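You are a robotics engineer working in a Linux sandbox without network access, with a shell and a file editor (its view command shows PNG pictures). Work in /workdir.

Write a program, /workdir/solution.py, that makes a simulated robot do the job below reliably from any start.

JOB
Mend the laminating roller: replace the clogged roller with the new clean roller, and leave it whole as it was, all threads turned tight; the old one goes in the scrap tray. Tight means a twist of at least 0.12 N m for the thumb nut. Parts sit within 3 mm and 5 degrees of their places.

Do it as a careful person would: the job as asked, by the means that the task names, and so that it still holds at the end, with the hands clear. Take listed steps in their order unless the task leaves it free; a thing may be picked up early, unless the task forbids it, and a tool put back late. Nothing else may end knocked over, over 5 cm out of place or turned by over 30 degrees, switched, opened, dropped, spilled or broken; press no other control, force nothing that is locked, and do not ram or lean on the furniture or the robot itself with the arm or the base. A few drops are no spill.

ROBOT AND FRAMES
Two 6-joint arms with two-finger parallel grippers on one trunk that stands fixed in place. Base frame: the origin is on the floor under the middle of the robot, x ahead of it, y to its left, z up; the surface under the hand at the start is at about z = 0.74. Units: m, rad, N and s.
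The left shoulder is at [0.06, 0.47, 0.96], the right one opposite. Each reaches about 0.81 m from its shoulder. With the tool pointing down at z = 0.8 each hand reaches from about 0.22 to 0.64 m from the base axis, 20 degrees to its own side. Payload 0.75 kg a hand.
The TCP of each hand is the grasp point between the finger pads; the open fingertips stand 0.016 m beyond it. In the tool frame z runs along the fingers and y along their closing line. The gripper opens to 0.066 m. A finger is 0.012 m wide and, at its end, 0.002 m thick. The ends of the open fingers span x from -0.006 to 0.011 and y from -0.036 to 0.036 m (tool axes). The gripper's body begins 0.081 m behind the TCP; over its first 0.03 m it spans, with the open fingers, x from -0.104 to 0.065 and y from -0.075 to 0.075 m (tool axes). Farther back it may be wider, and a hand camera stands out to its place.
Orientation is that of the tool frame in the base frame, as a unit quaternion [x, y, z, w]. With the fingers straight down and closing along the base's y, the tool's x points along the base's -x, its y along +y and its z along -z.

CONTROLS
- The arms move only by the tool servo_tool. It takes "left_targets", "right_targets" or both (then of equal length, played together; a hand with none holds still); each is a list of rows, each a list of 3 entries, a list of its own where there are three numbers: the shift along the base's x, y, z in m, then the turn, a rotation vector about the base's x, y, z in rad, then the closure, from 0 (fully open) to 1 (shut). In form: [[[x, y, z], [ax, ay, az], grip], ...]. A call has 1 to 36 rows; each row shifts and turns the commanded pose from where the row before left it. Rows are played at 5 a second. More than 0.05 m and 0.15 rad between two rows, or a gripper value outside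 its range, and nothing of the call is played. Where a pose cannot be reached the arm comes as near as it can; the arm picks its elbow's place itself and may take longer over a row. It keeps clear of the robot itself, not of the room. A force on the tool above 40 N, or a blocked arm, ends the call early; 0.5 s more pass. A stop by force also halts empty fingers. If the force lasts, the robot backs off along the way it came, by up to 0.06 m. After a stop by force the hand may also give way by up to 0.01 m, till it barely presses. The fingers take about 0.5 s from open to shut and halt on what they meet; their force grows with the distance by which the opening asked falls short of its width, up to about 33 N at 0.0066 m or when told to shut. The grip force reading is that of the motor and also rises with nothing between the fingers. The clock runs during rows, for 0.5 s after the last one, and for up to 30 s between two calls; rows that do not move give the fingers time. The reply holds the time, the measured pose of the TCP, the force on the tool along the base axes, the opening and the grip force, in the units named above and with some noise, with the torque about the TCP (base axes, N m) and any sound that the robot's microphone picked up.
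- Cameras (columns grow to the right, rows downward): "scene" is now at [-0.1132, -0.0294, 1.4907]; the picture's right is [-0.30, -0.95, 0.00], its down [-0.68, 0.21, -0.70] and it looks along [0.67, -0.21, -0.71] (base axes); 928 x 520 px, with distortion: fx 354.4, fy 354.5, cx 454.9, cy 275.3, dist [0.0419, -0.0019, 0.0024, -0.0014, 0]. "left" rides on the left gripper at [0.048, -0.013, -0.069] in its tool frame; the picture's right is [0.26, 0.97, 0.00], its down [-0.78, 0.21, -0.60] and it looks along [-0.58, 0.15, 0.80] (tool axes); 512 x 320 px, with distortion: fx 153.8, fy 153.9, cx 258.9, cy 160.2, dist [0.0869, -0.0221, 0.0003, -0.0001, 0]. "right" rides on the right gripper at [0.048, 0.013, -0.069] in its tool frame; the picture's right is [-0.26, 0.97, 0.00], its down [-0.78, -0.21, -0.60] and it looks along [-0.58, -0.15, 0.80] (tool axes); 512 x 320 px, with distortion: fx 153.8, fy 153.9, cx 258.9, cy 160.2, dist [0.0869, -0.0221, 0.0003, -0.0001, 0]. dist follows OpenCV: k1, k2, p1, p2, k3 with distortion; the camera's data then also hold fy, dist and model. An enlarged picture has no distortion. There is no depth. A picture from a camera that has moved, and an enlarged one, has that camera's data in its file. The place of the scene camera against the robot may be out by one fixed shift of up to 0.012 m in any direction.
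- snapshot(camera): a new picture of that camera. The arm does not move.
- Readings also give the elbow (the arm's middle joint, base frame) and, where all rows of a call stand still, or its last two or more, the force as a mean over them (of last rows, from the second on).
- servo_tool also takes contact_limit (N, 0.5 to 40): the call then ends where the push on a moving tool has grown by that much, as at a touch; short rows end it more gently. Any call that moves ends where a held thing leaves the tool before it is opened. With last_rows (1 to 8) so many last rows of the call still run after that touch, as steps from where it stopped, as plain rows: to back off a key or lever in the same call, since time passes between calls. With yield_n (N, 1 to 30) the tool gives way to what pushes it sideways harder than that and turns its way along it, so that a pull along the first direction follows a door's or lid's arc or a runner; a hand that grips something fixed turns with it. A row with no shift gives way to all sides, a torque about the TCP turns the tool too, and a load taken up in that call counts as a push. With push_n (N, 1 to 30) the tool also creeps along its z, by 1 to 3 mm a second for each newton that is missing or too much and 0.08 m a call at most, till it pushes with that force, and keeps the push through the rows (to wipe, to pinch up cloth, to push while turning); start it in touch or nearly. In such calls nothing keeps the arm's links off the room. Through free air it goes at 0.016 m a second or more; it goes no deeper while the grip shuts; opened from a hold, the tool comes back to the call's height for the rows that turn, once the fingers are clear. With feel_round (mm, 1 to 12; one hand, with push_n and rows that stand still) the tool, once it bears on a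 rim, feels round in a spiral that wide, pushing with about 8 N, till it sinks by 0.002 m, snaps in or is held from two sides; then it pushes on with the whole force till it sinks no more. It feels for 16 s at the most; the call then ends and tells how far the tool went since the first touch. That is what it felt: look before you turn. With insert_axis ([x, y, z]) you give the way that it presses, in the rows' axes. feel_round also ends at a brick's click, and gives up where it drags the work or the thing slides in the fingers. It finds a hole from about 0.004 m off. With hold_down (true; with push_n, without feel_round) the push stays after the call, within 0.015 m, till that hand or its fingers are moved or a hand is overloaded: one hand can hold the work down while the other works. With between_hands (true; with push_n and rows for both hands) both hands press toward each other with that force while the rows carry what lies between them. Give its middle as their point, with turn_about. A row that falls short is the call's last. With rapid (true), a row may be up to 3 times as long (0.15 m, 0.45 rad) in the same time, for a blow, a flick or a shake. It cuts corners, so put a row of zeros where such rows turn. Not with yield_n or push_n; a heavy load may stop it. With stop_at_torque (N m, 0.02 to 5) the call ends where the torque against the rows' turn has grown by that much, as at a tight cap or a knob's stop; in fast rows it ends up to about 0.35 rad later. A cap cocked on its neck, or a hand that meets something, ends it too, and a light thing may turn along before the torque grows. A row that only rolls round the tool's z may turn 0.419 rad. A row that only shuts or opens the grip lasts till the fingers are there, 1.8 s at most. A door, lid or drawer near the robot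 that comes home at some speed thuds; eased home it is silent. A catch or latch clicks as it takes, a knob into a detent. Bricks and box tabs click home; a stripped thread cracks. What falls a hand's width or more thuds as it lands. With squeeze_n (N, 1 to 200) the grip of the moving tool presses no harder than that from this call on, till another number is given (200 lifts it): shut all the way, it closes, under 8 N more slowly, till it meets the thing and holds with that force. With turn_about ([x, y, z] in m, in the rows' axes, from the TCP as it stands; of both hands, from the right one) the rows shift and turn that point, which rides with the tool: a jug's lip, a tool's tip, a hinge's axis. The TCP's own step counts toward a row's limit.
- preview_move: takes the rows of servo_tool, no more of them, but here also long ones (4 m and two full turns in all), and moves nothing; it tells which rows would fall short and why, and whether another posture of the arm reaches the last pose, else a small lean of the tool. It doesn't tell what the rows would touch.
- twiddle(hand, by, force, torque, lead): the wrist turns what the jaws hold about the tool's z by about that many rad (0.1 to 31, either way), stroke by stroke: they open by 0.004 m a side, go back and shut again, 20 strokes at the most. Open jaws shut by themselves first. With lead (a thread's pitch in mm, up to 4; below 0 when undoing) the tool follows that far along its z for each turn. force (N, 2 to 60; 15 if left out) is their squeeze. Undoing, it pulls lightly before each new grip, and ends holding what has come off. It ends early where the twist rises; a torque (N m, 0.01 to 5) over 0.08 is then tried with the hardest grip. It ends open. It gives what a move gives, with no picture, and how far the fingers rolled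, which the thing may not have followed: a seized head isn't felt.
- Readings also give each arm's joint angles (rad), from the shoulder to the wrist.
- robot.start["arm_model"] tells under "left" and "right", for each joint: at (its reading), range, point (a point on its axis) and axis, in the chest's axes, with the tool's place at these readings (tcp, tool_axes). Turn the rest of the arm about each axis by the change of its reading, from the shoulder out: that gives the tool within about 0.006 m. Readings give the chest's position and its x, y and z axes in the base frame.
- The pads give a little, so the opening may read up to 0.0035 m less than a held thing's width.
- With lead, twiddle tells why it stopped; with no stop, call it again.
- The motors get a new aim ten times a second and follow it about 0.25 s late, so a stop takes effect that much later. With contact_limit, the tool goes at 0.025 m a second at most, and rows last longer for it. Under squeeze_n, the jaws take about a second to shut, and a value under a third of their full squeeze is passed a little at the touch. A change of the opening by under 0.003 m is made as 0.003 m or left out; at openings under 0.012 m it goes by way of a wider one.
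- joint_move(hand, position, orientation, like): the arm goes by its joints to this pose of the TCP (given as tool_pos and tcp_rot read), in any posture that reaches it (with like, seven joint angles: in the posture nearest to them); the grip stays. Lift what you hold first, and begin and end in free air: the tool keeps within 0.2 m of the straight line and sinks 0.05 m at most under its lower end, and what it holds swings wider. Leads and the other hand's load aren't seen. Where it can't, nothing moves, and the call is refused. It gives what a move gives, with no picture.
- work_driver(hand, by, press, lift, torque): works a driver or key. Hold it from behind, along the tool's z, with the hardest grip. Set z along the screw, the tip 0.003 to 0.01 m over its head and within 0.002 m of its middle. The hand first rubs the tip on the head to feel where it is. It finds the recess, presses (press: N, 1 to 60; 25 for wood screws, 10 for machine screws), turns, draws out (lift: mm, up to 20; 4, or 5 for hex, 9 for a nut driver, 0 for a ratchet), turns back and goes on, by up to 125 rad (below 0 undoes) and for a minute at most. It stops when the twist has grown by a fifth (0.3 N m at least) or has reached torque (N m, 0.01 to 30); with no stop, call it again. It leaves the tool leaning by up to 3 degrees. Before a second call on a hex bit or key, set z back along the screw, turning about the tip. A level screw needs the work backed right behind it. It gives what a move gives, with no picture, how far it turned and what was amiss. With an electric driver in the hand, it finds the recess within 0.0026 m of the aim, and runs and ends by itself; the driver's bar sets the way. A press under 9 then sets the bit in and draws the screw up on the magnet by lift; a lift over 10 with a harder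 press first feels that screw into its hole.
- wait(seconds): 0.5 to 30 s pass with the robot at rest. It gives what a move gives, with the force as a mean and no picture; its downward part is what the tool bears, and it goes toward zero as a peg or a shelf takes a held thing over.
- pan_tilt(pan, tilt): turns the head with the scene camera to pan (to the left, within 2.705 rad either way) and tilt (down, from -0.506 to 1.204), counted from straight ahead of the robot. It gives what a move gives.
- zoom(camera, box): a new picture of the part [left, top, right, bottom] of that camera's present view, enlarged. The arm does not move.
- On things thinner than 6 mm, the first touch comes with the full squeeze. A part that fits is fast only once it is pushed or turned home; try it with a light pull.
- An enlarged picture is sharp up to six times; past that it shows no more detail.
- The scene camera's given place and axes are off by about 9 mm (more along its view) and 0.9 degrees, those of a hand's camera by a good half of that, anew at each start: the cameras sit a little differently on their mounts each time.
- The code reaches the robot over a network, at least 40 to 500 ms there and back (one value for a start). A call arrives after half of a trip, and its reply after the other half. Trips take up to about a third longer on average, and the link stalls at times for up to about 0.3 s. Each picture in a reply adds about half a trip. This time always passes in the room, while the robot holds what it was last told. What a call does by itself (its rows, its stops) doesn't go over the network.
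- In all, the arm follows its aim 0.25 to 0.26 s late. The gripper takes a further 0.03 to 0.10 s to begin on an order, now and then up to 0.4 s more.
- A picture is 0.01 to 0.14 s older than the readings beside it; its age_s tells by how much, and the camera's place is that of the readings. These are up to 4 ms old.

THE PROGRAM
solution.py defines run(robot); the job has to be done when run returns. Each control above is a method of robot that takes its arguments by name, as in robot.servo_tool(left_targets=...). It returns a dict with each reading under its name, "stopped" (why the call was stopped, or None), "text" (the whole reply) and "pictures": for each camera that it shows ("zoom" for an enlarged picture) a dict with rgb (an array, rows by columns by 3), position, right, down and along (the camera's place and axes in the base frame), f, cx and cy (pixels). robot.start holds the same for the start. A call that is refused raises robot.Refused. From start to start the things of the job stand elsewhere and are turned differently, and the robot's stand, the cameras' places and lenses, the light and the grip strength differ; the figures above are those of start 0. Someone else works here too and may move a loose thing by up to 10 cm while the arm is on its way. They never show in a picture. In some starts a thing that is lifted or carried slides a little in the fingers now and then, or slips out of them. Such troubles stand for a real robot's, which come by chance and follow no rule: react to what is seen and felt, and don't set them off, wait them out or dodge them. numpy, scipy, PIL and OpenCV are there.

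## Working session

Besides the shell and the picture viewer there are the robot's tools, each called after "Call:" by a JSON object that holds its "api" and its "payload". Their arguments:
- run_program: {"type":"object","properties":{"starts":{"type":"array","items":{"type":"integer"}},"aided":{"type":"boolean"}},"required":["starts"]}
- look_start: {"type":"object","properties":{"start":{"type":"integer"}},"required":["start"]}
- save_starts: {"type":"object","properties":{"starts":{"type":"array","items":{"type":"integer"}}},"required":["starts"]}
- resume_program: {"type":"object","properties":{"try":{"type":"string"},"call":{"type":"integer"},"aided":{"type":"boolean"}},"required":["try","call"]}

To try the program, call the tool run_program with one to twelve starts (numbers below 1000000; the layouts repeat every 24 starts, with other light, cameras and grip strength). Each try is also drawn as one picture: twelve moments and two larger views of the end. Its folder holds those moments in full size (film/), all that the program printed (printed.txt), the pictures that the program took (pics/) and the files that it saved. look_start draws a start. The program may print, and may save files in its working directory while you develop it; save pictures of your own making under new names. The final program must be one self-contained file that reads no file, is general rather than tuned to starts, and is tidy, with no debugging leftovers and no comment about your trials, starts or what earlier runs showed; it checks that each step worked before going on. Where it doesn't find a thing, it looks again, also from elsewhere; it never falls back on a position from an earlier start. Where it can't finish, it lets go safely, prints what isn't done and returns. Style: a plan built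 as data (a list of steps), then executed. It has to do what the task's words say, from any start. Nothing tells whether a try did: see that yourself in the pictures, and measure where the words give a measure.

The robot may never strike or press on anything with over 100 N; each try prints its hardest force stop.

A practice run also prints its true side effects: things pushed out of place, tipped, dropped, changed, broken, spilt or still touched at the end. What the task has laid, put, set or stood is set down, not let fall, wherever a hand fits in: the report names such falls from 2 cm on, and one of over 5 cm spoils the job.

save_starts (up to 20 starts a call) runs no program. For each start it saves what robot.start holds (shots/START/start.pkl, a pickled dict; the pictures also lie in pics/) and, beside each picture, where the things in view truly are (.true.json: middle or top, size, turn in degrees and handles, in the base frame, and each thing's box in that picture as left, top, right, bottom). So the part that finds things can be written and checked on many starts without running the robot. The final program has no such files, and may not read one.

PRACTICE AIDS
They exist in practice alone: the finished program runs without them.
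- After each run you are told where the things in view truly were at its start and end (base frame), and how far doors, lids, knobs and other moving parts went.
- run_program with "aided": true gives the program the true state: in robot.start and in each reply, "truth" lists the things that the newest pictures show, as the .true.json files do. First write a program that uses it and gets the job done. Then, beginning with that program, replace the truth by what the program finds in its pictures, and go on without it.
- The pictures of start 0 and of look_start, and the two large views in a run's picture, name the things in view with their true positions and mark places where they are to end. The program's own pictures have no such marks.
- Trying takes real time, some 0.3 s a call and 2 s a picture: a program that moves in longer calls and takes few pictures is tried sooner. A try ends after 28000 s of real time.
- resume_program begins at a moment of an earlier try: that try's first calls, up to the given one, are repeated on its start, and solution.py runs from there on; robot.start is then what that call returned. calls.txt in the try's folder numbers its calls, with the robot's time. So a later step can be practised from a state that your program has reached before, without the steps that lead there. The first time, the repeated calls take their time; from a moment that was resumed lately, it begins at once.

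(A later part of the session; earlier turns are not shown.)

Call:
{"api": "run_program", "payload": {"starts": [99,101,102,104,105,106,83,93,89]}}

```text
start 99: the program ran to its end; ended at 764 s after 458 calls; force stops 0; side effects: none; picture: runs/038_start99/film.png
truly, at the start (base frame, m): clean roller middle [0.493, 0.113, 0.777], turned 11.0 degrees; thumb nut middle [0.425, 0.07, 0.853], turned -90.0 degrees; clogged roller middle [0.425, 0.07, 0.807], turned -90.0 degrees; scrap top [0.328, 0.09, 0.744], turned 96.0 degrees; scrap tray middle [0.328, 0.09, 0.756], turned 96.0 degrees; silicone cup middle [0.305, -0.39, 0.77], turned -90.0 degrees; gasket middle [0.465, -0.355, 0.749], turned -90.0 degrees; roller stand middle [0.515, 0.19, 0.755], turned -90.0 degrees; roller leaflet middle [0.71, 0.073, 0.873], turned -91.0 degrees
truly, at the end (base frame, m): clean roller middle [0.425, 0.07, 0.807], turned 30.0 degrees; thumb nut middle [0.425, 0.07, 0.853], turned -116.0 degrees; clogged roller middle [0.333, 0.088, 0.781], turned -20.0 degrees; scrap top [0.328, 0.09, 0.744], turned 96.0 degrees; vacuum gauge middle [0.303, -0.535, 0.776], turned -90.0 degrees; silicone cup middle [0.305, -0.39, 0.77], turned -90.0 degrees; rag middle [0.569, 0.699, 0.963], its own corners [[0.403, 0.868, 0.964], [0.401, 0.545, 0.963], [0.724, 0.536, 0.964], [0.726, 0.86, 0.963]], 100% lying open; vacuum pot middle [0.46, -0.56, 0.782], turned -90.0 degrees; top tool chest drawer middle [0.469, 0.75, 0.872], slid to 0.0 (shut 0.0, open 0.375); fittings board middle [0.303, -0.62, 0.749], turned -90.0 degrees; gasket middle [0.465, -0.355, 0.749], turned -90.0 degrees
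truly, parts that move: top tool chest drawer slides from 0 (shut) to 375 (open) mm: 0 at the start, 0 to 0 on the way, 0 at the end
TROUBLE in put_clean_roller_on call 182 : the clean roller met something on its way down
  fed clean roller hops 2 foot-tip [ 1.3 -0.3 -8.3]
TROUBLE in screw_nut_on call 267 : the thumb nut is not where it was
  fed thumb nut hops 1 foot-tip [ 0.1 -0.6 -1.1]
DONE calls 458 sim 764 real 1217

start 101: the program ran to its end; ended at 613 s after 441 calls; force stops 0; side effects: none; picture: runs/038_start101/film.png
truly, at the start (base frame, m): clean roller middle [0.539, 0.0, 0.777], turned 158.0 degrees; thumb nut middle [0.425, -0.03, 0.853], turned -90.0 degrees; clogged roller middle [0.425, -0.03, 0.807], turned -90.0 degrees; scrap top [0.35, 0.09, 0.744], turned -90.0 degrees; scrap tray middle [0.35, 0.09, 0.756], turned -90.0 degrees; roller stand middle [0.515, 0.09, 0.755], turned -90.0 degrees; gasket middle [0.465, -0.455, 0.749], turned -90.0 degrees; silicone cup middle [0.305, -0.49, 0.77], turned -90.0 degrees; roller leaflet middle [0.729, -0.06, 0.873], turned -90.0 degrees
truly, at the end (base frame, m): clean roller middle [0.425, -0.03, 0.807], turned 144.0 degrees; thumb nut middle [0.425, -0.03, 0.853], turned -40.0 degrees; clogged roller middle [0.353, 0.091, 0.781], turned -168.0 degrees; scrap top [0.35, 0.09, 0.744], turned -90.0 degrees; rag middle [0.569, 0.599, 0.963], its own corners [[0.404, 0.768, 0.964], [0.401, 0.445, 0.963], [0.724, 0.436, 0.964], [0.727, 0.76, 0.963]], 100% lying open; top tool chest drawer middle [0.469, 0.65, 0.872], slid to 0.0 (shut 0.0, open 0.375); silicone cup middle [0.305, -0.49, 0.77], turned -90.0 degrees; vacuum gauge middle [0.303, -0.635, 0.776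], turned -90.0 degrees; gasket middle [0.465, -0.455, 0.749], turned -90.0 degrees; second tool chest drawer middle [0.469, 0.65, 0.779], slid to 0.0 (shut 0.0, open 0.375); vacuum pot middle [0.46, -0.66, 0.782], turned -90.0 degrees; fittings board middle [0.303, -0.72, 0.749], turned -90.0 degrees
truly, parts that move: top tool chest drawer slides from 0 (shut) to 375 (open) mm: 0 at the start, 0 to 0 on the way, 0 at the end; second tool chest drawer slides from 0 (shut) to 375 (open) mm: 0 at the start, 0 to 0 on the way, 0 at the end
  fed clean roller hops 1 foot-tip [ 0.3 -0.2 -6.3]
  fed thumb nut hops 1 foot-tip [-1.4 -0.5 -8. ]
DONE calls 441 sim 613 real 948

start 102: the program ran to its end; ended at 689 s after 432 calls; force stops 0; side effects: none; picture: runs/038_start102/film.png
truly, at the start (base frame, m): clean roller middle [0.399, -0.073, 0.777], turned -34.0 degrees; thumb nut middle [0.475, -0.08, 0.853], turned -90.0 degrees; clogged roller middle [0.475, -0.08, 0.807], turned -90.0 degrees; scrap top [0.4, 0.04, 0.744], turned -90.0 degrees; scrap tray middle [0.4, 0.04, 0.756], turned -90.0 degrees; roller stand middle [0.565, 0.04, 0.755], turned -90.0 degrees
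truly, at the end (base frame, m): clean roller middle [0.475, -0.08, 0.807], turned -10.0 degrees; thumb nut middle [0.475, -0.08, 0.853], turned 46.0 degrees; clogged roller middle [0.4, 0.044, 0.781], turned -123.0 degrees; scrap top [0.4, 0.04, 0.744], turned -90.0 degrees; top tool chest drawer middle [0.519, 0.6, 0.872], slid to 0.0 (shut 0.0, open 0.375); rag middle [0.619, 0.549, 0.963], its own corners [[0.454, 0.718, 0.964], [0.451, 0.395, 0.963], [0.774, 0.386, 0.964], [0.777, 0.71, 0.963]], 100% lying open; silicone cup middle [0.355, -0.54, 0.77], turned -90.0 degrees; vacuum gauge middle [0.353, -0.685, 0.776], turned -90.0 degrees; second tool chest drawer middle [0.519, 0.6, 0.779], slid to 0.0 (shut 0.0, open 0.375); gasket middle [0.515, -0.505, 0.749], turned -90.0 degrees
truly, parts that move: top tool chest drawer slides from 0 (shut) to 375 (open) mm: 0 at the start, 0 to 0 on the way, 0 at the end; second tool chest drawer slides from 0 (shut) to 375 (open) mm: 0 at the start, 0 to 0 on the way, 0 at the end
  fed clean roller hops 1 foot-tip [ 1.   0.8 -8. ]
  fed thumb nut hops 1 foot-tip [ 0.4 -0.5 -5.5]
DONE calls 432 sim 689 real 1045

start 104: the program ran to its end; ended at 655 s after 483 calls; force stops 0; side effects: none; picture: runs/038_start104/film.png
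truly, at the start (base frame, m): clean roller middle [0.504, -0.181, 0.777], turned 94.0 degrees; thumb nut middle [0.525, -0.13, 0.853], turned -90.0 degrees; clogged roller middle [0.525, -0.13, 0.807], turned -90.0 degrees; scrap top [0.45, -0.01, 0.744], turned -90.0 degrees; scrap tray middle [0.45, -0.01, 0.756], turned -90.0 degrees; silicone cup middle [0.405, -0.59, 0.77], turned -90.0 degrees
truly, at the end (base frame, m): clean roller middle [0.525, -0.13, 0.807], turned 105.0 degrees; thumb nut middle [0.525, -0.13, 0.853], turned 126.0 degrees; clogged roller middle [0.453, -0.012, 0.781], turned -123.0 degrees; scrap top [0.45, -0.01, 0.744], turned -90.0 degrees; top tool chest drawer middle [0.569, 0.55, 0.872], slid to 0.0 (shut 0.0, open 0.375); silicone cup middle [0.405, -0.59, 0.77], turned -90.0 degrees; rag middle [0.669, 0.499, 0.963], its own corners [[0.503, 0.668, 0.964], [0.501, 0.345, 0.963], [0.824, 0.336, 0.964], [0.826, 0.66, 0.963]], 100% lying open; second tool chest drawer middle [0.569, 0.55, 0.779], slid to 0.0 (shut 0.0, open 0.375); vacuum gauge middle [0.403, -0.735, 0.776], turned -90.0 degrees; gasket middle [0.565, -0.555, 0.749], turned -90.0 degrees
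truly, parts that move: top tool chest drawer slides from 0 (shut) to 375 (open) mm: 0 at the start, 0 to 0 on the way, 0 at the end; second tool chest drawer slides from 0 (shut) to 375 (open) mm: 0 at the start, 0 to 0 on the way, 0 at the end
  fed clean roller hops 1 foot-tip [ 0.6  0.5 -6.6]
  fed thumb nut hops 2 foot-tip [-0.1 -0.3 -7.3]
DONE calls 483 sim 655 real 1080

start 105: the program ran to its end; ended at 895 s after 556 calls; force stops 2, the hardest at 43 N; side effects: none; picture: runs/038_start105/film.png
truly, at the start (base frame, m): clean roller middle [0.568, 0.041, 0.752], turned 31.0 degrees; thumb nut middle [0.425, -0.03, 0.853], turned -90.0 degrees; clogged roller middle [0.425, -0.03, 0.807], turned -90.0 degrees; scrap top [0.394, 0.074, 0.744], turned -171.0 degrees; scrap tray middle [0.394, 0.074, 0.756], turned -171.0 degrees; roller stand middle [0.525, 0.108, 0.755], turned -67.0 degrees; silicone cup middle [0.305, -0.49, 0.77], turned -90.0 degrees; roller leaflet middle [0.708, -0.038, 0.873], turned -85.0 degrees; gasket middle [0.465, -0.455, 0.749], turned -90.0 degrees
truly, at the end (base frame, m): clean roller middle [0.425, -0.03, 0.807], turned -95.0 degrees; thumb nut middle [0.425, -0.03, 0.853], turned -62.0 degrees; clogged roller middle [0.397, 0.071, 0.781], turned -119.0 degrees; scrap top [0.394, 0.074, 0.744], turned -171.0 degrees; rag middle [0.569, 0.599, 0.963], its own corners [[0.404, 0.768, 0.964], [0.401, 0.445, 0.963], [0.724, 0.436, 0.964], [0.727, 0.76, 0.963]], 100% lying open; top tool chest drawer middle [0.469, 0.65, 0.872], slid to 0.0 (shut 0.0, open 0.375); silicone cup middle [0.305, -0.49, 0.77], turned -90.0 degrees; vacuum gauge middle [0.303, -0.635, 0.776], turned -90.0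 degrees; gasket middle [0.465, -0.455, 0.749], turned -90.0 degrees; second tool chest drawer middle [0.469, 0.65, 0.779], slid to 0.0 (shut 0.0, open 0.375); vacuum pot middle [0.46, -0.66, 0.782], turned -90.0 degrees
truly, parts that move: top tool chest drawer slides from 0 (shut) to 375 (open) mm: 0 at the start, 0 to 0 on the way, 0 at the end; second tool chest drawer slides from 0 (shut) to 375 (open) mm: 0 at the start, 0 to 0 on the way, 0 at the end
TROUBLE in put_clean_roller_on call 192 : stopped in row 1 (left hand): the force on the tool passed its limit at 40 N (the readings are from after the stop); the commanded pose is now the measured one
TROUBLE in put_clean_roller_on call 216 : stopped in row 2 (left hand): the force on the tool passed its limit at 43 N (the readings are from after the stop); the commanded pose is now the measured one
TROUBLE in put_clean_roller_on call 247 : the clean roller slipped out of the fingers
  fed clean roller hops 2 foot-tip [  0.8  -1.5 -10.3]
  fed thumb nut hops 1 foot-tip [-0.8 -1.6 -8.2]
DONE calls 556 sim 894 real 1290

start 106: the program ran to its end; ended at 573 s after 415 calls; force stops 0; side effects: none; picture: runs/038_start106/film.png
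truly, at the start (base frame, m): clean roller middle [0.514, -0.145, 0.777], turned -137.0 degrees; thumb nut middle [0.425, -0.08, 0.853], turned -90.0 degrees; clogged roller middle [0.425, -0.08, 0.807], turned -90.0 degrees; scrap top [0.35, 0.04, 0.744], turned -90.0 degrees; scrap tray middle [0.35, 0.04, 0.756], turned -90.0 degrees; roller stand middle [0.515, 0.04, 0.755], turned -90.0 degrees; roller leaflet middle [0.696, -0.07, 0.873], turned -89.0 degrees; silicone cup middle [0.305, -0.54, 0.77], turned -90.0 degrees
truly, at the end (base frame, m): clean roller middle [0.425, -0.08, 0.807], turned -171.0 degrees; thumb nut middle [0.425, -0.08, 0.853], turned 149.0 degrees; clogged roller middle [0.355, 0.04, 0.781], turned -139.0 degrees; scrap top [0.35, 0.04, 0.744], turned -90.0 degrees; rag middle [0.569, 0.549, 0.963], its own corners [[0.404, 0.718, 0.964], [0.401, 0.395, 0.963], [0.724, 0.386, 0.964], [0.727, 0.71, 0.963]], 100% lying open; top tool chest drawer middle [0.469, 0.6, 0.872], slid to 0.0 (shut 0.0, open 0.375); silicone cup middle [0.305, -0.54, 0.77], turned -90.0 degrees; second tool chest drawer middle [0.469, 0.6, 0.779], slid to 0.0 (shut 0.0, open 0.375); gasket middle [0.465, -0.505, 0.749], turned -90.0 degrees; vacuum gauge middle [0.303, -0.685, 0.776], turned -90.0 degrees; vacuum pot middle [0.46, -0.71, 0.782], turned -90.0 degrees
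truly, parts that move: top tool chest drawer slides from 0 (shut) to 375 (open) mm: 0 at the start, 0 to 0 on the way, 0 at the end; second tool chest drawer slides from 0 (shut) to 375 (open) mm: 0 at the start, 0 to 0 on the way, 0 at the end
  fed clean roller hops 1 foot-tip [ 0.4  0.5 -6.3]
  fed thumb nut hops 2 foot-tip [-0.8 -0.5 -7. ]
DONE calls 415 sim 573 real 966

start 83: the program ran to its end; ended at 670 s after 473 calls; force stops 0; side effects: none; picture: runs/038_start83/film.png
truly, at the start (base frame, m): clean roller middle [0.575, -0.006, 0.777], turned -114.0 degrees; thumb nut middle [0.425, -0.03, 0.853], turned -90.0 degrees; clogged roller middle [0.425, -0.03, 0.807], turned -90.0 degrees; scrap top [0.35, 0.09, 0.744], turned -90.0 degrees; scrap tray middle [0.35, 0.09, 0.756], turned -90.0 degrees; roller stand middle [0.515, 0.09, 0.755], turned -90.0 degrees; silicone cup middle [0.305, -0.49, 0.77], turned -90.0 degrees; roller leaflet middle [0.723, -0.033, 0.873], turned -90.0 degrees; gasket middle [0.465, -0.455, 0.749], turned -90.0 degrees
truly, at the end (base frame, m): clean roller middle [0.425, -0.03, 0.807], turned -149.0 degrees; thumb nut middle [0.425, -0.03, 0.853], turned -91.0 degrees; clogged roller middle [0.358, 0.091, 0.781], turned -168.0 degrees; scrap top [0.35, 0.089, 0.744], turned -90.0 degrees; rag middle [0.569, 0.599, 0.963], its own corners [[0.404, 0.768, 0.964], [0.401, 0.445, 0.963], [0.724, 0.436, 0.964], [0.727, 0.76, 0.963]], 100% lying open; top tool chest drawer middle [0.469, 0.65, 0.872], slid to 0.0 (shut 0.0, open 0.375); silicone cup middle [0.305, -0.49, 0.77], turned -90.0 degrees; vacuum gauge middle [0.303, -0.635, 0.776], turned -90.0 degrees; gasket middle [0.465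, -0.455, 0.749], turned -90.0 degrees; second tool chest drawer middle [0.469, 0.65, 0.779], slid to 0.0 (shut 0.0, open 0.375); vacuum pot middle [0.46, -0.66, 0.782], turned -90.0 degrees; fittings board middle [0.303, -0.72, 0.749], turned -90.0 degrees
truly, parts that move: top tool chest drawer slides from 0 (shut) to 375 (open) mm: 0 at the start, 0 to 0 on the way, 0 at the end; second tool chest drawer slides from 0 (shut) to 375 (open) mm: 0 at the start, 0 to 0 on the way, 0 at the end
  fed clean roller hops 2 foot-tip [ 0.7 -0.9 -7.1]
  fed thumb nut hops 2 foot-tip [-0.6  0.1 -5.9]
DONE calls 473 sim 670 real 1051

start 93: the program ran to its end; ended at 604 s after 429 calls; force stops 0; side effects: none; picture: runs/038_start93/film.png
truly, at the start (base frame, m): clean roller middle [0.516, 0.1, 0.777], turned 91.0 degrees; thumb nut middle [0.425, 0.07, 0.853], turned -90.0 degrees; clogged roller middle [0.425, 0.07, 0.807], turned -90.0 degrees; scrap top [0.35, 0.19, 0.744], turned -90.0 degrees; scrap tray middle [0.35, 0.19, 0.756], turned -90.0 degrees; roller stand middle [0.515, 0.19, 0.755], turned -90.0 degrees; silicone cup middle [0.305, -0.39, 0.77], turned -90.0 degrees; gasket middle [0.465, -0.355, 0.749], turned -90.0 degrees; roller leaflet middle [0.708, -0.022, 0.873], turned -95.0 degrees
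truly, at the end (base frame, m): clean roller middle [0.425, 0.07, 0.807], turned 101.0 degrees; thumb nut middle [0.425, 0.07, 0.853], turned -156.0 degrees; clogged roller middle [0.357, 0.184, 0.781], turned 25.0 degrees; scrap top [0.35, 0.19, 0.744], turned -90.0 degrees; vacuum gauge middle [0.303, -0.535, 0.776], turned -90.0 degrees; silicone cup middle [0.305, -0.39, 0.77], turned -90.0 degrees; rag middle [0.569, 0.699, 0.963], its own corners [[0.403, 0.868, 0.964], [0.401, 0.545, 0.963], [0.724, 0.536, 0.964], [0.726, 0.86, 0.963]], 100% lying open; vacuum pot middle [0.46, -0.56, 0.782], turned -90.0 degrees; top tool chest drawer middle [0.469, 0.75, 0.872], slid to 0.0 (shut 0.0, open 0.375); fittings board middle [0.303, -0.62, 0.749], turned -90.0 degrees; gasket middle [0.465, -0.355, 0.749], turned -90.0 degrees
truly, parts that move: top tool chest drawer slides from 0 (shut) to 375 (open) mm: 0 at the start, 0 to 0 on the way, 0 at the end
  fed clean roller hops 1 foot-tip [ 0.3 -0.4 -8.3]
  fed thumb nut hops 2 foot-tip [-1.8  0.2 -5.3]
DONE calls 429 sim 604 real 929

start 89: the program ran to its end; ended at 794 s after 441 calls; force stops 0; side effects: lr nut is still touched; picture: runs/038_start89/film.png
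truly, at the start (base frame, m): clean roller middle [0.305, -0.056, 0.777], turned -62.0 degrees; thumb nut middle [0.425, 0.02, 0.853], turned -90.0 degrees; clogged roller middle [0.425, 0.02, 0.807], turned -90.0 degrees; scrap top [0.35, 0.14, 0.744], turned -90.0 degrees; scrap tray middle [0.35, 0.14, 0.756], turned -90.0 degrees; roller stand middle [0.515, 0.14, 0.755], turned -90.0 degrees; silicone cup middle [0.305, -0.44, 0.77], turned -90.0 degrees; gasket middle [0.465, -0.405, 0.749], turned -90.0 degrees; roller leaflet middle [0.701, 0.026, 0.873], turned -92.0 degrees
truly, at the end (base frame, m): clean roller middle [0.425, 0.02, 0.807], turned -75.0 degrees; thumb nut middle [0.268, -0.118, 0.846], turned -89.0 degrees; clogged roller middle [0.358, 0.144, 0.781], turned -34.0 degrees; scrap top [0.35, 0.14, 0.744], turned -90.0 degrees; scrap tray middle [0.35, 0.14, 0.756], turned -90.0 degrees; rag middle [0.569, 0.649, 0.963], its own corners [[0.403, 0.818, 0.964], [0.401, 0.495, 0.963], [0.724, 0.486, 0.964], [0.726, 0.81, 0.963]], 100% lying open; silicone cup middle [0.305, -0.44, 0.77], turned -90.0 degrees; top tool chest drawer middle [0.469, 0.7, 0.872], slid to 0.0 (shut 0.0, open 0.375); roller stand middle [0.515, 0.14, 0.755], turned -90.0 degrees; gasket middle [0.465, -0.405, 0.749], turned -90.0 degrees; second tool chest drawer middle [0.469, 0.7, 0.779], slid to 0.0 (shut 0.0, open 0.375); roller leaflet middle [0.701, 0.026, 0.873], turned -92.0 degrees
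truly, parts that move: top tool chest drawer slides from 0 (shut) to 375 (open) mm: 0 at the start, 0 to 0 on the way, 0 at the end; second tool chest drawer slides from 0 (shut) to 375 (open) mm: 0 at the start, 0 to 0 on the way, 0 at the end
s refused: row 1 steps farther than a row can; nothing moved
TROUBLE in recover call 375 : servo_tool was refused: row 1 steps farther than a row can; nothing moved
TROUBLE in recover call 375 : servo_tool was refused: row 1 steps farther than a row can; nothing moved
TROUBLE in give_up call 375 : servo_tool was refused: row 1 steps farther than a row can; nothing moved
TROUBLE in recover call 375 : servo_tool was refused: row 1 steps farther than a row can; nothing moved
TROUBLE in recover call 375 : servo_tool was refused: row 1 steps farther than a row can; nothing moved
TROUBLE in give_up call 375 : servo_tool was refused: row 1 steps farther than a row can; nothing moved
TROUBLE in recover call 375 : servo_tool was refused: row 1 steps farther than a row can; nothing moved
TROUBLE in recover call 375 : servo_tool was refused: row 1 steps farther than a row can; nothing moved
TROUBLE in give_up call 375 : servo_tool was refused: row 1 steps farther than a row can; nothing moved
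TROUBLE in recover call 375 : servo_tool was refused: row 1 steps farther than a row can; nothing moved
TROUBLE in recover call 375 : servo_tool was refused: row 1 steps farther than a row can; nothing moved
TROUBLE in give_up call 375 : servo_tool was refused: row 1 steps farther than a row can; nothing moved
TROUBLE in recover call 375 : servo_tool was refused: row 1 steps farther than a row can; nothing moved
TROUBLE in recover call 375 : servo_tool was refused: row 1 steps farther than a row can; nothing moved
TROUBLE in give_up call 375 : servo_tool was refused: row 1 steps farther than a row can; nothing moved
TROUBLE in recover call 375 : servo_tool was refused: row 1 steps farther than a row can; nothing moved
TROUBLE in recover call 375 : servo_tool was refused: row 1 steps farther than a row can; nothing moved
TROUBLE in give_up call 375 : servo_tool was refused: row 1 steps farther than a row can; nothing moved
TROUBLE in recover call 375 : servo_tool was refused: row 1 steps farther than a row can; nothing moved
TROUBLE in recover call 375 : servo_tool was refused: row 1 steps farther than a row can; nothing moved
TROUBLE in give_up call 375 : servo_tool was refused: row 1 steps farther than a row can; nothing moved
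TROUBLE in recover call 375 : servo_tool was refused: row 1 steps farther than a row can; nothing moved
TROUBLE in recover call 375 : servo_tool was refused: row 1 steps farther than a row can; nothing moved
NOT DONE screw the thumb nut on and tighten it
```

```bash
cd /workdir; grep -n "^##" runs/038_start89/log.txt | head -16 | cut -c1-200; grep -n -B22 -A3 -m1 "steps farther" runs/038_start89/log.txt | cut -c1-220
```

```text
1:#### step 0 look over the bench call 0
9:#### step 1 measure the nut on the axle call 9
33:#### step 2 unscrew the thumb nut and lay it aside call 22
128:## TROUBLE in take_nut_off call 98 : stopped in row 5 (left hand): the held thing left the tool; the commanded pose is now the measured one
139:## TROUBLE in take_nut_off call 107 : the nut does not show on the axle
145:#### step 3 pull the clogged roller off the axle call 113
176:#### step 4 set the clogged roller down in the scrap tray call 139
196:#### step 5 slide the clean roller on the axle call 156
239:##   fed clean roller hops 1 foot-tip [ 0.7 -0.9 -8.5]
261:#### step 6 screw the thumb nut on and tighten it call 208
322:## TROUBLE in screw_nut_on call 261 : nothing bears the thumb nut
339:## TROUBLE in screw_nut_on call 276 : nothing bears the thumb nut
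356:## TROUBLE in screw_nut_on call 291 : nothing bears the thumb nut
373:## TROUBLE in screw_nut_on call 306 : nothing bears the thumb nut
390:## TROUBLE in screw_nut_on call 321 : nothing bears the thumb nut
407:## TROUBLE in screw_nut_on call 336 : nothing bears the thumb nut
429-356 714 r place/move [278.9 -98.7 790.3] F [2.8, 6.3, -3.1] Mz 0.04 w 0.022  
430-> lower
431-357 717 r lower/move [280.2 -96.  784.2] F [3.1, 6.8, -2.4] Mz 0.0 w 0.022  
432-358 719 r lower/move [281.1 -96.5 780.4] F [2.2, 2.5, -1.6] Mz 0.06 w 0.022  
433-359 722 r lower/move [280.7 -98.1 775.7] F [4.5, 7.8, -4.7] Mz 0.04 w 0.022  
434-360 724 r lower/move [280.9 -98.2 773.5] F [0.8, 3.0, -2.1] Mz 0.02 w 0.022  
435-361 727 r lower/move [280.8 -99.  769.7] F [2.9, 7.3, -2.8] Mz 0.02 w 0.022  
436-362 729 r lower/move [280.8 -99.1 766.4] F [3.8, 7.7, -3.3] Mz 0.06 w 0.022  
437-363 732 r lower/move [281.3 -98.7 766.3] F [2.6, 6.3, -3.5] Mz -0.02 w 0.022  
438-364 734 r lower/move [281.2 -99.9 761.2] F [3.1, 5.8, -2.2] Mz 0.01 w 0.022  
439-365 737 r lower/move [282.4 -99.9 760. ] F [4.2, 7.7, -1.1] Mz 0.06 w 0.022  
440-366 740 r lower/move [282.7 -98.8 760. ] F [3.4, 5.6, 0.8] Mz 0.09 w 0.022  
441-## TROUBLE in screw_nut_on call 366 : nothing bears the thumb nut
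442-367 746 r recover/move [254.6 -97.4 926.4] F [3.1, 7.6, -0.7] Mz 0.06 w 0.022  
443-368 752 r travel/move [ 253.2 -108.8  835. ] F [3.1, 7.5, -2.6] Mz 0.0 w 0.022  
444-  look 16 axle [420.1  11.9] tray [345.3 133.5] stand [512.1 133.9] {'clogg': [356.0, 140.0, 778.0]}
445-370 758 r travel/move [ 257.9 -106.1  846.4] F [-0.5, -2.5, -0.2] Mz 0.04 w 0.022  
446-371 759 r travel/move [ 259.1 -104.9  850.3] F [-2.3, -5.2, -0.6] Mz 0.05 w 0.022  
447-372 760 r travel/move [ 259.2 -104.3  851. ] F [-1.5, -4.9, 0.5] Mz 0.04 w 0.022  
448-373 761 r travel/move [ 261.2 -102.2  852.3] F [-2.7, -6.5, 0.3] Mz -0.01 w 0.022  
449-374 762 r travel/move [ 261.9 -101.9  852.7] F [-0.9, -6.2, 0.6] Mz 0.02 w 0.022  
450-375 762 r travel/move [ 261.7 -101.7  852.7] F [-2.7, -7.1, 0.5] Mz 0.04 w 0.022  
451:## TROUBLE in screw_nut_on call 375 : servo_tool was refused: row 1 steps farther than a row can; nothing moved
452-## TROUBLE in recover call 375 : servo_tool was refused: row 1 steps farther than a row can; nothing moved
453-## TROUBLE in recover call 375 : servo_tool was refused: row 1 steps farther than a row can; nothing moved
454-## TROUBLE in screw_nut_on call 375 : servo_tool was refused: row 1 steps farther than a row can; nothing moved
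```

```bash
cd /workdir; awk '/#### step 5/{f=1} f{print}' runs/038_start105/log.txt | head -110 | cut -c1-200 | grep -v "^> "
```

```text
#### step 5 slide the clean roller on the axle call 168
  look 7 axle [426.3 -25.1] tray [399.7  80.4] stand [529.  115.8] {'clean?': [578.0, 45.0, 752.0], 'thumb': [393.0, -291.0, 747.0], 'clogg': [399.0, 77.0, 778.0]}
170 294 l grip/jaws [400.3  84.5 871.6] F [-0.2, 0.8, -0.2] Mz 0.02 w 0.0473  
171 297 l travel/move [398.4  84.9 969.2] F [-2.8, 3.3, -1.9] Mz -0.01 w 0.0473  
172 304 l travel/move [531.   73.3 962.2] F [-5.7, 3.9, -0.2] Mz -0.09 w 0.0473  
173 307 l travel/move [547.9  72.1 962.7] F [-4.0, 1.5, -1.6] Mz 0.03 w 0.0473  
174 310 l travel/move [549.6  72.2 834.1] F [-2.1, 1.5, -0.5] Mz 0.01 w 0.0473  
  fit 24 ('steel',) off [-8.   0.8  8.3] top [-41.1   0.6  76.2] axis [-49.7  -0.2 -28.6] foot [ 23.9   0.9 113.6] agree 0.69
  < sight [550.7  69.6 747.5] lean [2.1 2.3 0. ]
176 313 l grip/move [552.   64.1 783.2] F [-0.7, -0.4, -0.4] Mz 0.02 w 0.0473  
  fit 25 ('steel',) off [-4.3 -0.4  8.8] top [-26.8  -2.6  36.9] axis [-53.9  -0.2 -19.5] foot [43.7 -2.3 62.4] agree 0.74
  < sight [551.4  69.2 737.8] lean [2.1 2.3 0. ]
178 317 l grip/move [562.6  63.5 758.1] F [1.8, 0.0, 0.1] Mz -0.04 w 0.0473  
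  fit 26 ('steel',) off [ 0.5 -2.  -4.4] top [-21.1   4.1   3.6] axis [-48.4   0.2 -30.6] foot [42.3  3.8 43.7] agree 0.73
  < sight [551.6  72.4 741.5] lean [2.1 2.3 0. ]
180 319 l grip/settle [561.9  63.5 757.6] F [1.4, 0.6, 4.0] Mz -0.08 w 0.047  
181 320 l grip/settle [562.1  63.1 757.5] F [-1.7, 1.8, 6.8] Mz 0.11 w 0.047  
182 322 l grip/settle [562.6  62.6 757.4] F [-2.1, 3.6, 13.2] Mz 0.21 w 0.047  
183 323 l grip/settle [562.7  62.7 757.5] F [-2.5, 3.5, 13.3] Mz 0.26 w 0.047  
184 325 l grip/settle [562.9  62.9 757.1] F [-3.8, 4.9, 18.0] Mz 0.4 w 0.0473  
185 326 l grip/settle [562.6  62.3 757.3] F [-0.1, 2.3, 18.8] Mz 0.32 w 0.0473  
186 328 l grip/settle [562.6  62.2 757. ] F [1.0, 2.1, 21.4] Mz 0.5 w 0.0467  
187 329 l grip/settle [562.4  62.1 757.2] F [2.0, 2.0, 23.0] Mz 0.32 w 0.0467  
188 331 l grip/settle [562.3  62.1 757.1] F [3.5, 1.6, 23.2] Mz 0.24 w 0.0465  
189 332 l grip/settle [562.4  61.9 756.9] F [5.5, -0.4, 25.6] Mz 0.4 w 0.0462  
190 334 l grip/settle [562.2  61.9 756.8] F [5.7, -0.9, 25.8] Mz 0.44 w 0.046  
191 335 l grip/settle [562.3  61.8 756.7] F [7.8, -3.1, 27.0] Mz 0.32 w 0.046  
192 336 l grip/jaws [559.3  61.2 758.1] F [0.4, 1.3, 1.3] Mz -0.07 w 0.0315 stopped in row 1 (left hand): the force on the tool passed its limit at 40 N (the readings are from after the stop); the com
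## TROUBLE in put_clean_roller_on call 192 : stopped in row 1 (left hand): the force on the tool passed its limit at 40 N (the readings are from after the stop); the commanded pose is now the measured
193 338 l let_go/jaws [559.6  61.6 758.1] F [-1.0, 1.3, 1.3] Mz 0.01 w 0.0475  
194 340 l let_go/move [506.4  82.7 766.7] F [1.8, -1.3, 0.8] Mz 0.11 w 0.0475  
195 344 l travel/move [510.1  83.4 968.4] F [-3.6, 2.6, -0.8] Mz -0.03 w 0.0475  
196 352 l travel/move [ 330.3  462.8 1127.4] F [-1.6, 0.5, -0.7] Mz 0.0 w 0.0475  
197 353 l travel/move [ 329.8  470.1 1121.6] F [-0.5, -0.3, -0.6] Mz 0.01 w 0.0475  
198 354 l park/park [ 328.5  471.  1114.3] F [-4.1, 0.3, -2.4] Mz -0.08 w 0.0475  
  look 8 axle [426.3 -25.1] tray [398.7  80.3] stand [516.1 126.3] {'clean': [565.0, 46.0, 752.0], 'thumb': [393.0, -291.0, 747.0], 'clogg': [401.0, 78.0, 778.0]}
200 357 l grip/jaws [ 328.7  471.  1114.5] F [-2.3, 1.1, -2.0] Mz -0.06 w 0.0475  
201 363 l travel/move [537.6  53.5 957.4] F [-0.3, 1.0, -0.6] Mz -0.02 w 0.0475  
202 366 l travel/move [544.5  58.2 830.4] F [3.1, -2.4, 0.1] Mz 0.0 w 0.0475  
  fit 27 ('steel',) off [-8.6  0.6 19.9] top [-54.7  -1.4 104.5] axis [-56.6   2.4   8.8] foot [19.4 -4.5 93. ] agree 0.75
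  < sight [598.2   2.4 741.4] lean [2.1 2.3 0. ]
204 369 l grip/move [549.3  46.  775.7] F [4.0, -5.3, -1.2] Mz -0.09 w 0.0475  
  fit 28 ('steel',) off [-10.4  -2.9   0.9] top [-62.5  -1.6  53.5] axis [-55.9  -5.5  11.4] foot [10.6  5.5 38.5] agree 0.55
  < sight [603.8  -6.7 743.7] lean [2.1 2.3 0. ]
206 372 l grip/move [565.9  39.4 762.4] F [2.6, -0.5, 0.5] Mz 0.01 w 0.0475  
  fit 29 ('steel',) off [ 0.2 -3.6 -1.8] top [-49.5  -6.6  36. ] axis [-55.6  -0.   13.8] foot [23.3 -6.6 17.9] agree 0.52
  < sight [600.5  -8.6 745.3] lean [2.1 2.3 0. ]
208 374 l grip/settle [565.7  39.7 762.3] F [-5.2, 6.5, 6.2] Mz 0.09 w 0.0475  
209 375 l grip/settle [566.   38.9 762. ] F [-7.3, 9.5, 13.1] Mz -0.04 w 0.0475  
210 377 l grip/settle [565.9  39.  762. ] F [-2.8, 5.7, 19.1] Mz -0.11 w 0.0473  
211 378 l grip/settle [566.3  38.7 761.8] F [-6.6, 10.2, 22.6] Mz -0.13 w 0.0473  
212 380 l grip/settle [566.7  37.9 761.3] F [-4.5, 9.3, 29.2] Mz -0.37 w 0.0473  
213 381 l grip/settle [566.5  38.2 761.1] F [-0.7, 8.1, 33.5] Mz -0.32 w 0.047  
214 383 l grip/settle [566.3  38.1 761.4] F [-0.7, 8.9, 34.1] Mz -0.2 w 0.047  
215 384 l grip/settle [566.4  37.6 761.4] F [0.1, 7.8, 38.7] Mz -0.18 w 0.047  
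216 385 l grip/settle [565.9  38.4 763. ] F [-5.5, 4.1, 0.4] Mz -0.04 w 0.0475 stopped in row 2 (left hand): the force on the tool passed its limit at 43 N (the readings are from after the stop); the 
## TROUBLE in put_clean_roller_on call 216 : stopped in row 2 (left hand): the force on the tool passed its limit at 43 N (the readings are from after the stop); the commanded pose is now the measured
217 386 l let_go/jaws [566.   38.2 763.2] F [-5.7, 3.3, 1.4] Mz -0.03 w 0.0475  
218 388 l let_go/move [561.3  43.  830.7] F [6.6, -5.4, -1.2] Mz -0.02 w 0.0475  
219 391 l travel/move [565.4  39.7 965.7] F [7.5, -5.6, -0.2] Mz -0.02 w 0.0475  
220 398 l travel/move [ 307.7  462.5 1110.9] F [-0.8, 0.6, 0.7] Mz -0.06 w 0.0475  
221 400 l travel/move [ 332.1  469.7 1115.8] F [-0.4, 0.1, -1.6] Mz 0.01 w 0.0475  
222 401 l park/park [ 328.2  470.6 1114.6] F [-4.2, 1.2, -2.5] Mz -0.06 w 0.0475  
  look 9 axle [426.3 -25.1] tray [398.7  80.3] stand [516.1 126.3] {'clean': [565.0, 46.0, 752.0], 'thumb': [393.0, -291.0, 747.0], 'clogg': [401.0, 78.0, 778.0]}
224 403 l grip/jaws [ 328.4  470.7 1114.8] F [-2.3, 0.3, -1.3] Mz -0.05 w 0.0475  
225 410 l travel/move [541.3  55.3 955.9] F [5.0, -3.5, 1.3] Mz 0.02 w 0.0475  
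226 413 l travel/move [541.6  60.4 830. ] F [0.8, -1.3, 0.0] Mz -0.07 w 0.0475  
  fit 30 ('steel',) off [-8.6  0.9 20.9] top [-59.2  -0.9 105.4] axis [-56.3   3.1  10.3] foot [14.5 -5.  91.9] agree 0.76
  < sight [598.5   2.6 740.3] lean [2.1 2.3 0. ]
228 415 l grip/move [549.9  43.  778.5] F [3.9, -3.5, -0.3] Mz 0.07 w 0.0475  
  fit 31 ('steel',) off [-4.5  1.7 -4.1] top [-54.5   4.2  50.1] axis [-55.1   0.4  15.6] foot [17.6  3.7 29.7] agree 0.62
  < sight [602.    1.8 745.5] lean [2.1 2.3 0. ]
230 418 l grip/move [560.3  42.5 778.3] F [-8.3, 7.4, 3.6] Mz -0.05 w 0.0475  
  fit 32 ('steel',) off [ 4.  -2.9 -4.3] top [-43.5  -5.9  42.7] axis [-55.6   0.3  13.7] foot [29.3 -6.3 24.7] agree 0.60
  < sight [596.3   2.8 748.6] lean [2.1 2.3 0. ]
232 420 l grip/settle [551.9  41.5 761.1] F [-6.3, 6.3, 4.6] Mz 0.03 w 0.0475  
233 421 l grip/settle [551.4  41.9 760.8] F [-1.6, 1.8, 10.7] Mz 0.21 w 0.0475  
234 423 l grip/settle [551.5  41.7 760.7] F [2.4, -1.8, 10.4] Mz 0.2 w 0.0475  
235 424 l grip/settle [551.5  41.6 760.7] F [1.9, -2.2, 10.4] Mz 0.17 w 0.0475  
236 425 l grip/settle [551.4  41.7 760.8] F [-5.4, 4.6, 8.8] Mz 0.06 w 0.0475  
237 426 l grip/settle [551.4  41.6 760.8] F [-1.6, 1.3, 9.4] Mz 0.08 w 0.0475  
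238 428 l grip/settle [551.5  41.6 760.6] F [3.2, -2.9, 12.3] Mz 0.15 w 0.0475  
239 429 l grip/settle [551.5  41.5 760.7] F [-2.4, 1.0, 8.7] Mz -0.04 w 0.0475  
240 430 l grip/settle [551.5  41.4 760.7] F [-1.5, 0.0, 8.7] Mz -0.1 w 0.0475  
241 432 l grip/settle [551.6  41.2 760.7] F [-0.9, 1.1, 9.9] Mz 0.18 w 0.0475  
242 433 l grip/settle [551.4  41.5 760.7] F [8.6, -7.2, 11.5] Mz 0.25 w 0.0475  
243 434 l grip/settle [551.5  41.2 760.7] F [3.1, -4.1, 12.3] Mz 0.29 w 0.0475  
244 436 l grip/jaws [550.   41.4 760.4] F [5.2, -4.0, 15.3] Mz 0.15 w 0.024  
  < grip left clean roller tilt 1.80 axis [ 40.5 -40.5  -0. ] ok score 0.83 q [-40.6  68.   34.6  -2.2  60.7   1.4] offset [-3.4 -8.  -3.7]
245 438 l pick/move [538.6  51.1 777.3] F [-2.1, 1.7, -0.8] Mz 0.03 w 0.024  
  fit 33 ('steel',) off [2.6 3.4 8.5] top [-53.9   3.4  33.2] axis [-55.9   0.9  12.7] foot [19.3  2.3 16.5] agree 0.70
247 441 l travel/move [538.5  53.7 914.2] F [0.9, -0.6, -2.1] Mz -0.05 w 0.0 stopped in row 9 (left hand): the held thing left the tool; the commanded pose is now the measured one 
## TROUBLE in put_clean_roller_on call 247 : the clean roller slipped out of the fingers
248 443 l let_go/jaws [536.8  55.  907.5] F [-3.0, 1.8, -1.1] Mz 0.0 w 0.048  
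249 445 l let_go/move [537.2  59.3 985.7] F [2.0, -2.1, 0.5] Mz 0.0 w 0.048  
250 452 l travel/move [ 324.6  468.2 1125.3] F [-2.4, -0.5, -1.7] Mz 0.02 w 0.048  
251 453 l travel/move [ 331.6  470.  1115.9] F [-0.1, 0.5, -2.4] Mz -0.01 w 0.048  
252 454 l park/park [ 328.7  470.3 1114. ] F [-3.1, 1.1, -2.4] Mz -0.01 w 0.048  
```

```bash
cd /workdir; sed -n '112,145p;261,322p' runs/038_start89/log.txt | cut -c1-210 | grep -v "^> "
```

```text
  fit 14 ('brass',) off [-0.4 -0.6 -1.3] top [ 0.5 -0.8  5.4] axis [  0.6   0.6 -57.3] foot [ 0.3 -0.9 19.4] agree 0.65
  < sight [421.1  12.  868.2] lean [0.2 3.1 0. ]
87 155 l regrip_nut/settle [420.6  11.6 873.2] F [2.9, -5.2, -0.8] Mz 0.06 w 0.0363  
88 156 l regrip_nut/jaws [420.5  11.6 873.3] F [1.9, -3.1, 0.3] Mz 0.06 w 0.0224  
89 160 l unscrew/roll [420.5  11.4 874.1] F [0.6, -1.0, 0.9] Mz -0.05 w 0.0222  
90 162 l nut_is_fast/push [420.2  11.7 874.3] F [-3.1, 3.7, -15.5] Mz -0.02 w 0.0222  
91 164 l nut_is_fast/push [420.6  11.3 874.1] F [5.4, -7.3, 2.2] Mz -0.09 w 0.0222  
92 165 l regrip_nut/jaws [419.8  12.  874.2] F [0.0, 0.0, 0.2] Mz 0.02 w 0.0363  
93 168 l regrip_nut/roll [419.3  12.1 872.2] F [-2.0, 2.2, -0.7] Mz 0.02 w 0.0363  
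  fit 15 ('brass',) off [-0.1  0.7  0.3] top [1.6 0.1 4.2] axis [ -0.5   0.3 -57.3] foot [ 1.8  0.1 18.2] agree 0.67
  < sight [420.8  11.4 868. ] lean [0.2 3.1 0. ]
95 171 l regrip_nut/jaws [419.3  11.8 872.5] F [3.3, -4.7, 1.2] Mz 0.06 w 0.0224  
96 174 l unscrew/roll [421.4  12.2 876.8] F [1.5, -0.6, 0.5] Mz -0.03 w 0.0224  
97 176 l nut_is_fast/push [420.2  12.4 887.6] F [-2.2, 4.0, -1.6] Mz -0.03 w 0.0224  
98 178 l nut_is_fast/push [421.   11.2 904.3] F [4.4, -5.3, 1.5] Mz -0.05 w 0.0 stopped in row 5 (left hand): the held thing left the tool; the commanded pose is now the measured one ['heard: thud']
## TROUBLE in take_nut_off call 98 : stopped in row 5 (left hand): the held thing left the tool; the commanded pose is now the measured one
99 180 l let_go/jaws [420.1  12.  905.9] F [-3.4, 4.0, -0.6] Mz 0.0 w 0.0471  
100 182 l let_go/move [421.5  10.3 982.9] F [-3.1, 3.8, -1.2] Mz -0.05 w 0.0471  
101 190 l travel/move [ 325.9  468.2 1124. ] F [-2.3, 0.5, -1.1] Mz 0.04 w 0.0471  
102 192 l travel/move [ 330.7  469.7 1122.1] F [0.3, -0.2, 1.4] Mz 0.02 w 0.0471  
103 193 l park/park [ 328.7  469.7 1113.8] F [-3.6, 0.4, -3.5] Mz -0.01 w 0.0471  
104 194 l reach_nut/jaws [ 328.6  469.7 1113.7] F [-2.9, 0.3, -1.8] Mz 0.0 w 0.0471  
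105 202 l travel/move [420.3  13.3 913.4] F [6.7, -8.4, 1.3] Mz 0.0 w 0.0471  
106 204 l travel/move [420.5  12.6 902. ] F [4.3, -4.9, -0.1] Mz -0.01 w 0.0471  
  fit 16 ('brass',) off None top None axis None foot None agree 0.00
## TROUBLE in take_nut_off call 107 : the nut does not show on the axle
108 206 l let_go/jaws [420.5  12.5 900.8] F [3.8, -5.3, 1.2] Mz 0.0 w 0.0471  
109 208 l let_go/move [420.   12.7 957.2] F [-5.4, 6.5, -1.9] Mz -0.04 w 0.0471  
110 216 l travel/move [ 324.3  469.9 1118.2] F [-0.7, -0.8, -0.8] Mz -0.02 w 0.0471  
111 218 l travel/move [ 332.1  469.1 1115.2] F [-0.5, 0.1, -2.7] Mz 0.0 w 0.0471  
112 219 l park/park [ 328.4  469.1 1114. ] F [-3.2, 0.5, -2.7] Mz -0.03 w 0.0471  
#### step 3 pull the clogged roller off the axle call 113
#### step 6 screw the thumb nut on and tighten it call 208
  look 6 axle [420.1  11.9] tray [348.1 133.8] stand [513.3 133.2] {'thumb': [493.0, -61.0, 747.0], 'clogg': [356.0, 139.0, 778.0]}
210 383 l travel/move [409.2  24.2 930.5] F [-2.0, 2.7, -0.3] Mz 0.02 w 0.0471  
211 389 l travel/move [ 330.2  471.1 1121.5] F [0.2, 0.0, 0.2] Mz -0.03 w 0.0471  
212 391 l travel/move [ 330.6  469.6 1119.7] F [0.9, -0.8, -0.2] Mz 0.02 w 0.0471  
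213 392 l park/park [ 328.2  468.5 1113.6] F [-2.8, -0.6, -2.4] Mz 0.03 w 0.0471  
214 394 r grip/jaws [ 329.9 -470.  1115.7] F [0.4, -0.2, 0.5] Mz 0.01 w 0.0361  
215 400 r travel/move [495.3 -72.8 927. ] F [-1.8, -2.6, 0.6] Mz 0.01 w 0.0361  
216 403 r travel/move [493.9 -69.4 818.5] F [-4.8, -3.8, 0.5] Mz -0.01 w 0.0361  
  calib right 0.94 [ 41.8  16.6 -61.9]
  rest 30 ['1.22', '1.17', '0.94', '1.16'] (array([-9.5, -7.5,  0.8]), 'tilt 180')
  < grip right thumb nut tilt 0.30 axis [ 0.   0.  57.3] REPLAN score 0.04 q [ 37.6  52.6  53.8  16.6  66.8 -69.1] offset [0. 0. 0.]
  look 7 axle [420.1  11.9] tray [345.3 133.5] stand [513.3 133.2] {'thumb': [497.0, -62.0, 747.0], 'clogg': [356.0, 139.0, 778.0]}
222 410 r grip/jaws [494.9 -68.9 818.8] F [1.0, 1.4, 0.6] Mz 0.05 w 0.0361  
223 413 r travel/move [495.3 -68.1 927. ] F [5.3, 5.0, 1.5] Mz 0.1 w 0.0361  
224 421 r travel/move [512.2 -86.9 930.4] F [-7.8, -3.9, -1.1] Mz 0.0 w 0.0361  
225 422 r travel/move [513.3 -85.7 930. ] F [7.2, 3.4, 0.0] Mz -0.03 w 0.0361  
226 424 r travel/move [509.8 -85.5 822. ] F [7.7, 5.5, -1.3] Mz -0.03 w 0.0361  
  rest 31 ['1.26', '1.08', '0.78', '1.30'] (array([12.4, 12.5, -3.7]), 'tilt 180')
228 429 r grip/move [513.3 -59.4 805. ] F [1.2, 0.4, 0.7] Mz 0.05 w 0.0361  
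  fit 32 ('brass',) off [ 1.8 -1.2 -1.2] top [-13.6  -5.8  54.2] axis [-28.8  -4.1  49.4] foot [-6.5 -4.8 42.2] agree 0.94
  < sight [500.6 -47.7 751.5] lean [0. 0. 0.]
230 432 r grip/move [509.6 -55.2 783. ] F [-1.9, -1.2, 2.0] Mz -0.02 w 0.0361  
  fit 33 ('brass',) off [ 0.7  1.8 -3.7] top [-6.2 -2.6 28.8] axis [-29.3  -3.2  49.1] foot [ 1.  -1.8 16.8] agree 0.78
  < sight [502.9 -47.9 755.1] lean [0. 0. 0.]
232 433 r grip/settle [506.  -56.5 773.5] F [-3.5, -2.4, 3.5] Mz 0.05 w 0.0361  
233 434 r grip/settle [504.9 -56.6 770.2] F [-8.3, -5.2, 2.9] Mz 0.03 w 0.0361  
234 436 r grip/settle [503.8 -56.6 769.8] F [-12.5, -8.3, 4.3] Mz -0.02 w 0.0361  
235 437 r grip/settle [504.  -56.7 770.5] F [-12.2, -8.1, 4.0] Mz 0.01 w 0.0361  
236 438 r grip/settle [505.4 -55.5 768.3] F [-1.5, -1.1, 1.7] Mz 0.0 w 0.0361  
237 440 r grip/settle [503.3 -56.5 768. ] F [-11.9, -8.4, 3.3] Mz 0.01 w 0.0361  
238 442 r grip/settle [505.2 -56.8 771.1] F [-12.1, -8.5, 3.9] Mz 0.01 w 0.0361  
239 442 r grip/settle [506.1 -56.1 772.8] F [-13.3, -8.0, 3.4] Mz 0.0 w 0.0361  
240 444 r grip/settle [503.  -56.5 766.8] F [-7.3, -5.5, 3.1] Mz 0.01 w 0.0361  
241 446 r grip/settle [504.6 -56.2 770.9] F [-11.3, -7.7, 3.0] Mz 0.02 w 0.0361  
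242 447 r grip/settle [506.4 -55.4 774.6] F [-4.7, -3.8, 4.0] Mz 0.04 w 0.0361  
243 449 r grip/settle [503.1 -57.1 767.7] F [-11.7, -7.1, 4.2] Mz 0.01 w 0.0361  
244 451 r grip/jaws [503.4 -56.8 768. ] F [-10.1, -5.1, 2.7] Mz -0.04 w 0.022  
  < grip right thumb nut tilt 2.59 axis [ -0.    0.  -57.3] ok score -0.51 q [33.  69.5 34.2 32.6 77.4 82.1] offset [ 0.   0.  15.1]
245 453 r pick/move [501.9 -59.8 802.7] F [1.1, 1.2, -1.0] Mz 0.07 w 0.022  
246 458 r travel/move [501.5 -61.6 927.2] F [5.4, 3.2, -0.7] Mz 0.09 w 0.022  
247 461 r travel/move [300.  -65.4 919.1] F [3.3, 6.7, -1.2] Mz 0.09 w 0.022  
248 464 r travel/move [273.8 -68.2 844.2] F [2.6, 7.4, -1.9] Mz -0.01 w 0.022  
  look 8 axle [420.1  11.9] tray [345.3 133.5] stand [513.3 133.2] {'clogg?': [356.0, 139.0, 778.0]}
250 469 r travel/move [279.2 -71.4 849.1] F [-0.4, -1.5, 0.7] Mz 0.01 w 0.022  
251 472 r place/move [284.7 -91.9 788.4] F [0.4, -2.7, 0.6] Mz 0.01 w 0.022  
252 474 r lower/move [ 273.3 -104.8  777. ] F [1.2, 6.3, -2.6] Mz 0.05 w 0.022  
253 475 r lower/move [ 273.  -105.3  774.2] F [0.4, 1.9, -1.0] Mz -0.06 w 0.022  
254 477 r lower/move [ 273.2 -105.   772.4] F [0.7, -0.1, -1.6] Mz 0.0 w 0.022  
255 479 r lower/move [ 273.6 -104.3  769.9] F [0.8, 2.4, -1.1] Mz -0.07 w 0.022  
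256 480 r lower/move [ 273.6 -105.1  764.5] F [3.1, 4.1, -1.9] Mz -0.04 w 0.022  
257 482 r lower/move [ 273.6 -105.4  763.5] F [0.3, 3.0, -1.1] Mz -0.05 w 0.022  
258 484 r lower/move [ 273.4 -105.6  758.9] F [2.0, 6.2, -1.1] Mz -0.02 w 0.022  
259 486 r lower/move [ 273.7 -104.7  759.9] F [-1.6, -6.0, 1.0] Mz -0.02 w 0.022  
260 487 r lower/move [ 274.1 -104.3  758.8] F [0.9, 3.6, 3.5] Mz -0.05 w 0.022  
261 489 r lower/move [ 274.1 -104.   758.6] F [-2.6, -7.0, 5.1] Mz 0.04 w 0.022  
## TROUBLE in screw_nut_on call 261 : nothing bears the thumb nut
```

```bash
cd /workdir; cat dev/fits.py; python dev/fits.py 038_start105 24 25 26 27 28 29 30 32 33 2>&1 | tail -3
```

```text
"""replay saved fits: from dev.fits import *"""
import pickle,glob,sys,time
exec(''.join(open('/workdir/src/'+f).read() for f in ('p1_geometry.py','p2_view.py','p3_eye.py')))
np.set_printoptions(precision=1,suppress=True,linewidth=200)
class L:
    def __init__(s,d): s.d=d; s.i=0; s.state={d['hand']+'_gripper_width':d['width']}
    def zoom(s,*a):
        p=s.d['pics'][min(s.i,len(s.d['pics'])-1)]; s.i+=1; return p
def looks_of(d):
    c=d['colours']
    if d.get('whole'): return WHOLE_NUT
    if c[0]=='brass': return NUT_ON_ROLLER if len(c)>1 else LOOKS[NUT]
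    return LOOKS[OLD] if c[0]=='resin' else LOOKS[NEW]
def eye_of(d):
    e=Eye(L(d),d['hand']); e.place,e.axes,e.bench=d['place'],d['axes'],d['bench']; return e
def replay(f,guess=None,**kk):
    d=pickle.load(open(f,'rb')); e=eye_of(d); k=dict(d['k']); k.update(kk)
    if len(d['pics'])<3: k.pop('fine',None)
    return d,e,e.measure(looks_of(d),guess or Part(*d['guess']),d['doubt'],**k)
def draw(d,parts,i=0,hidden=True,gamma=.7):
    e=eye_of(d); v=View(d['pics'][i],e.place,e.axes,e.bench); e.without_fingers(v)
    im=(255*(v.rgb/255.)**gamma).astype(np.uint8).copy()
    if hidden: im[v.hidden>0,2]=110
    for r,col in zip(parts,((0,255,0),(255,0,0),(255,255,0))):
        if r is None: continue
        P,_,ok=outline(looks_of(d).lines,Part(*r),v.place)
        for p in v.project(P[ok]): cv2.circle(im,(int(p[0]*16),int(p[1]*16)),14,col,-1,cv2.LINE_AA,4)
    return im,v
def save(ims,cols,path='/tmp/p.png',w=None):
    if w: ims=[cv2.resize(i,(w,int(w*i.shape[0]/i.shape[1])),interpolation=cv2.INTER_AREA) for i in ims]
    ims=list(ims)+[np.zeros_like(ims[0])]*(-len(ims)%cols)
    cv2.imwrite(path,np.vstack([np.hstack(ims[i:i+cols]) for i in range(0,len(ims),cols)])[:,:,::-1])
```

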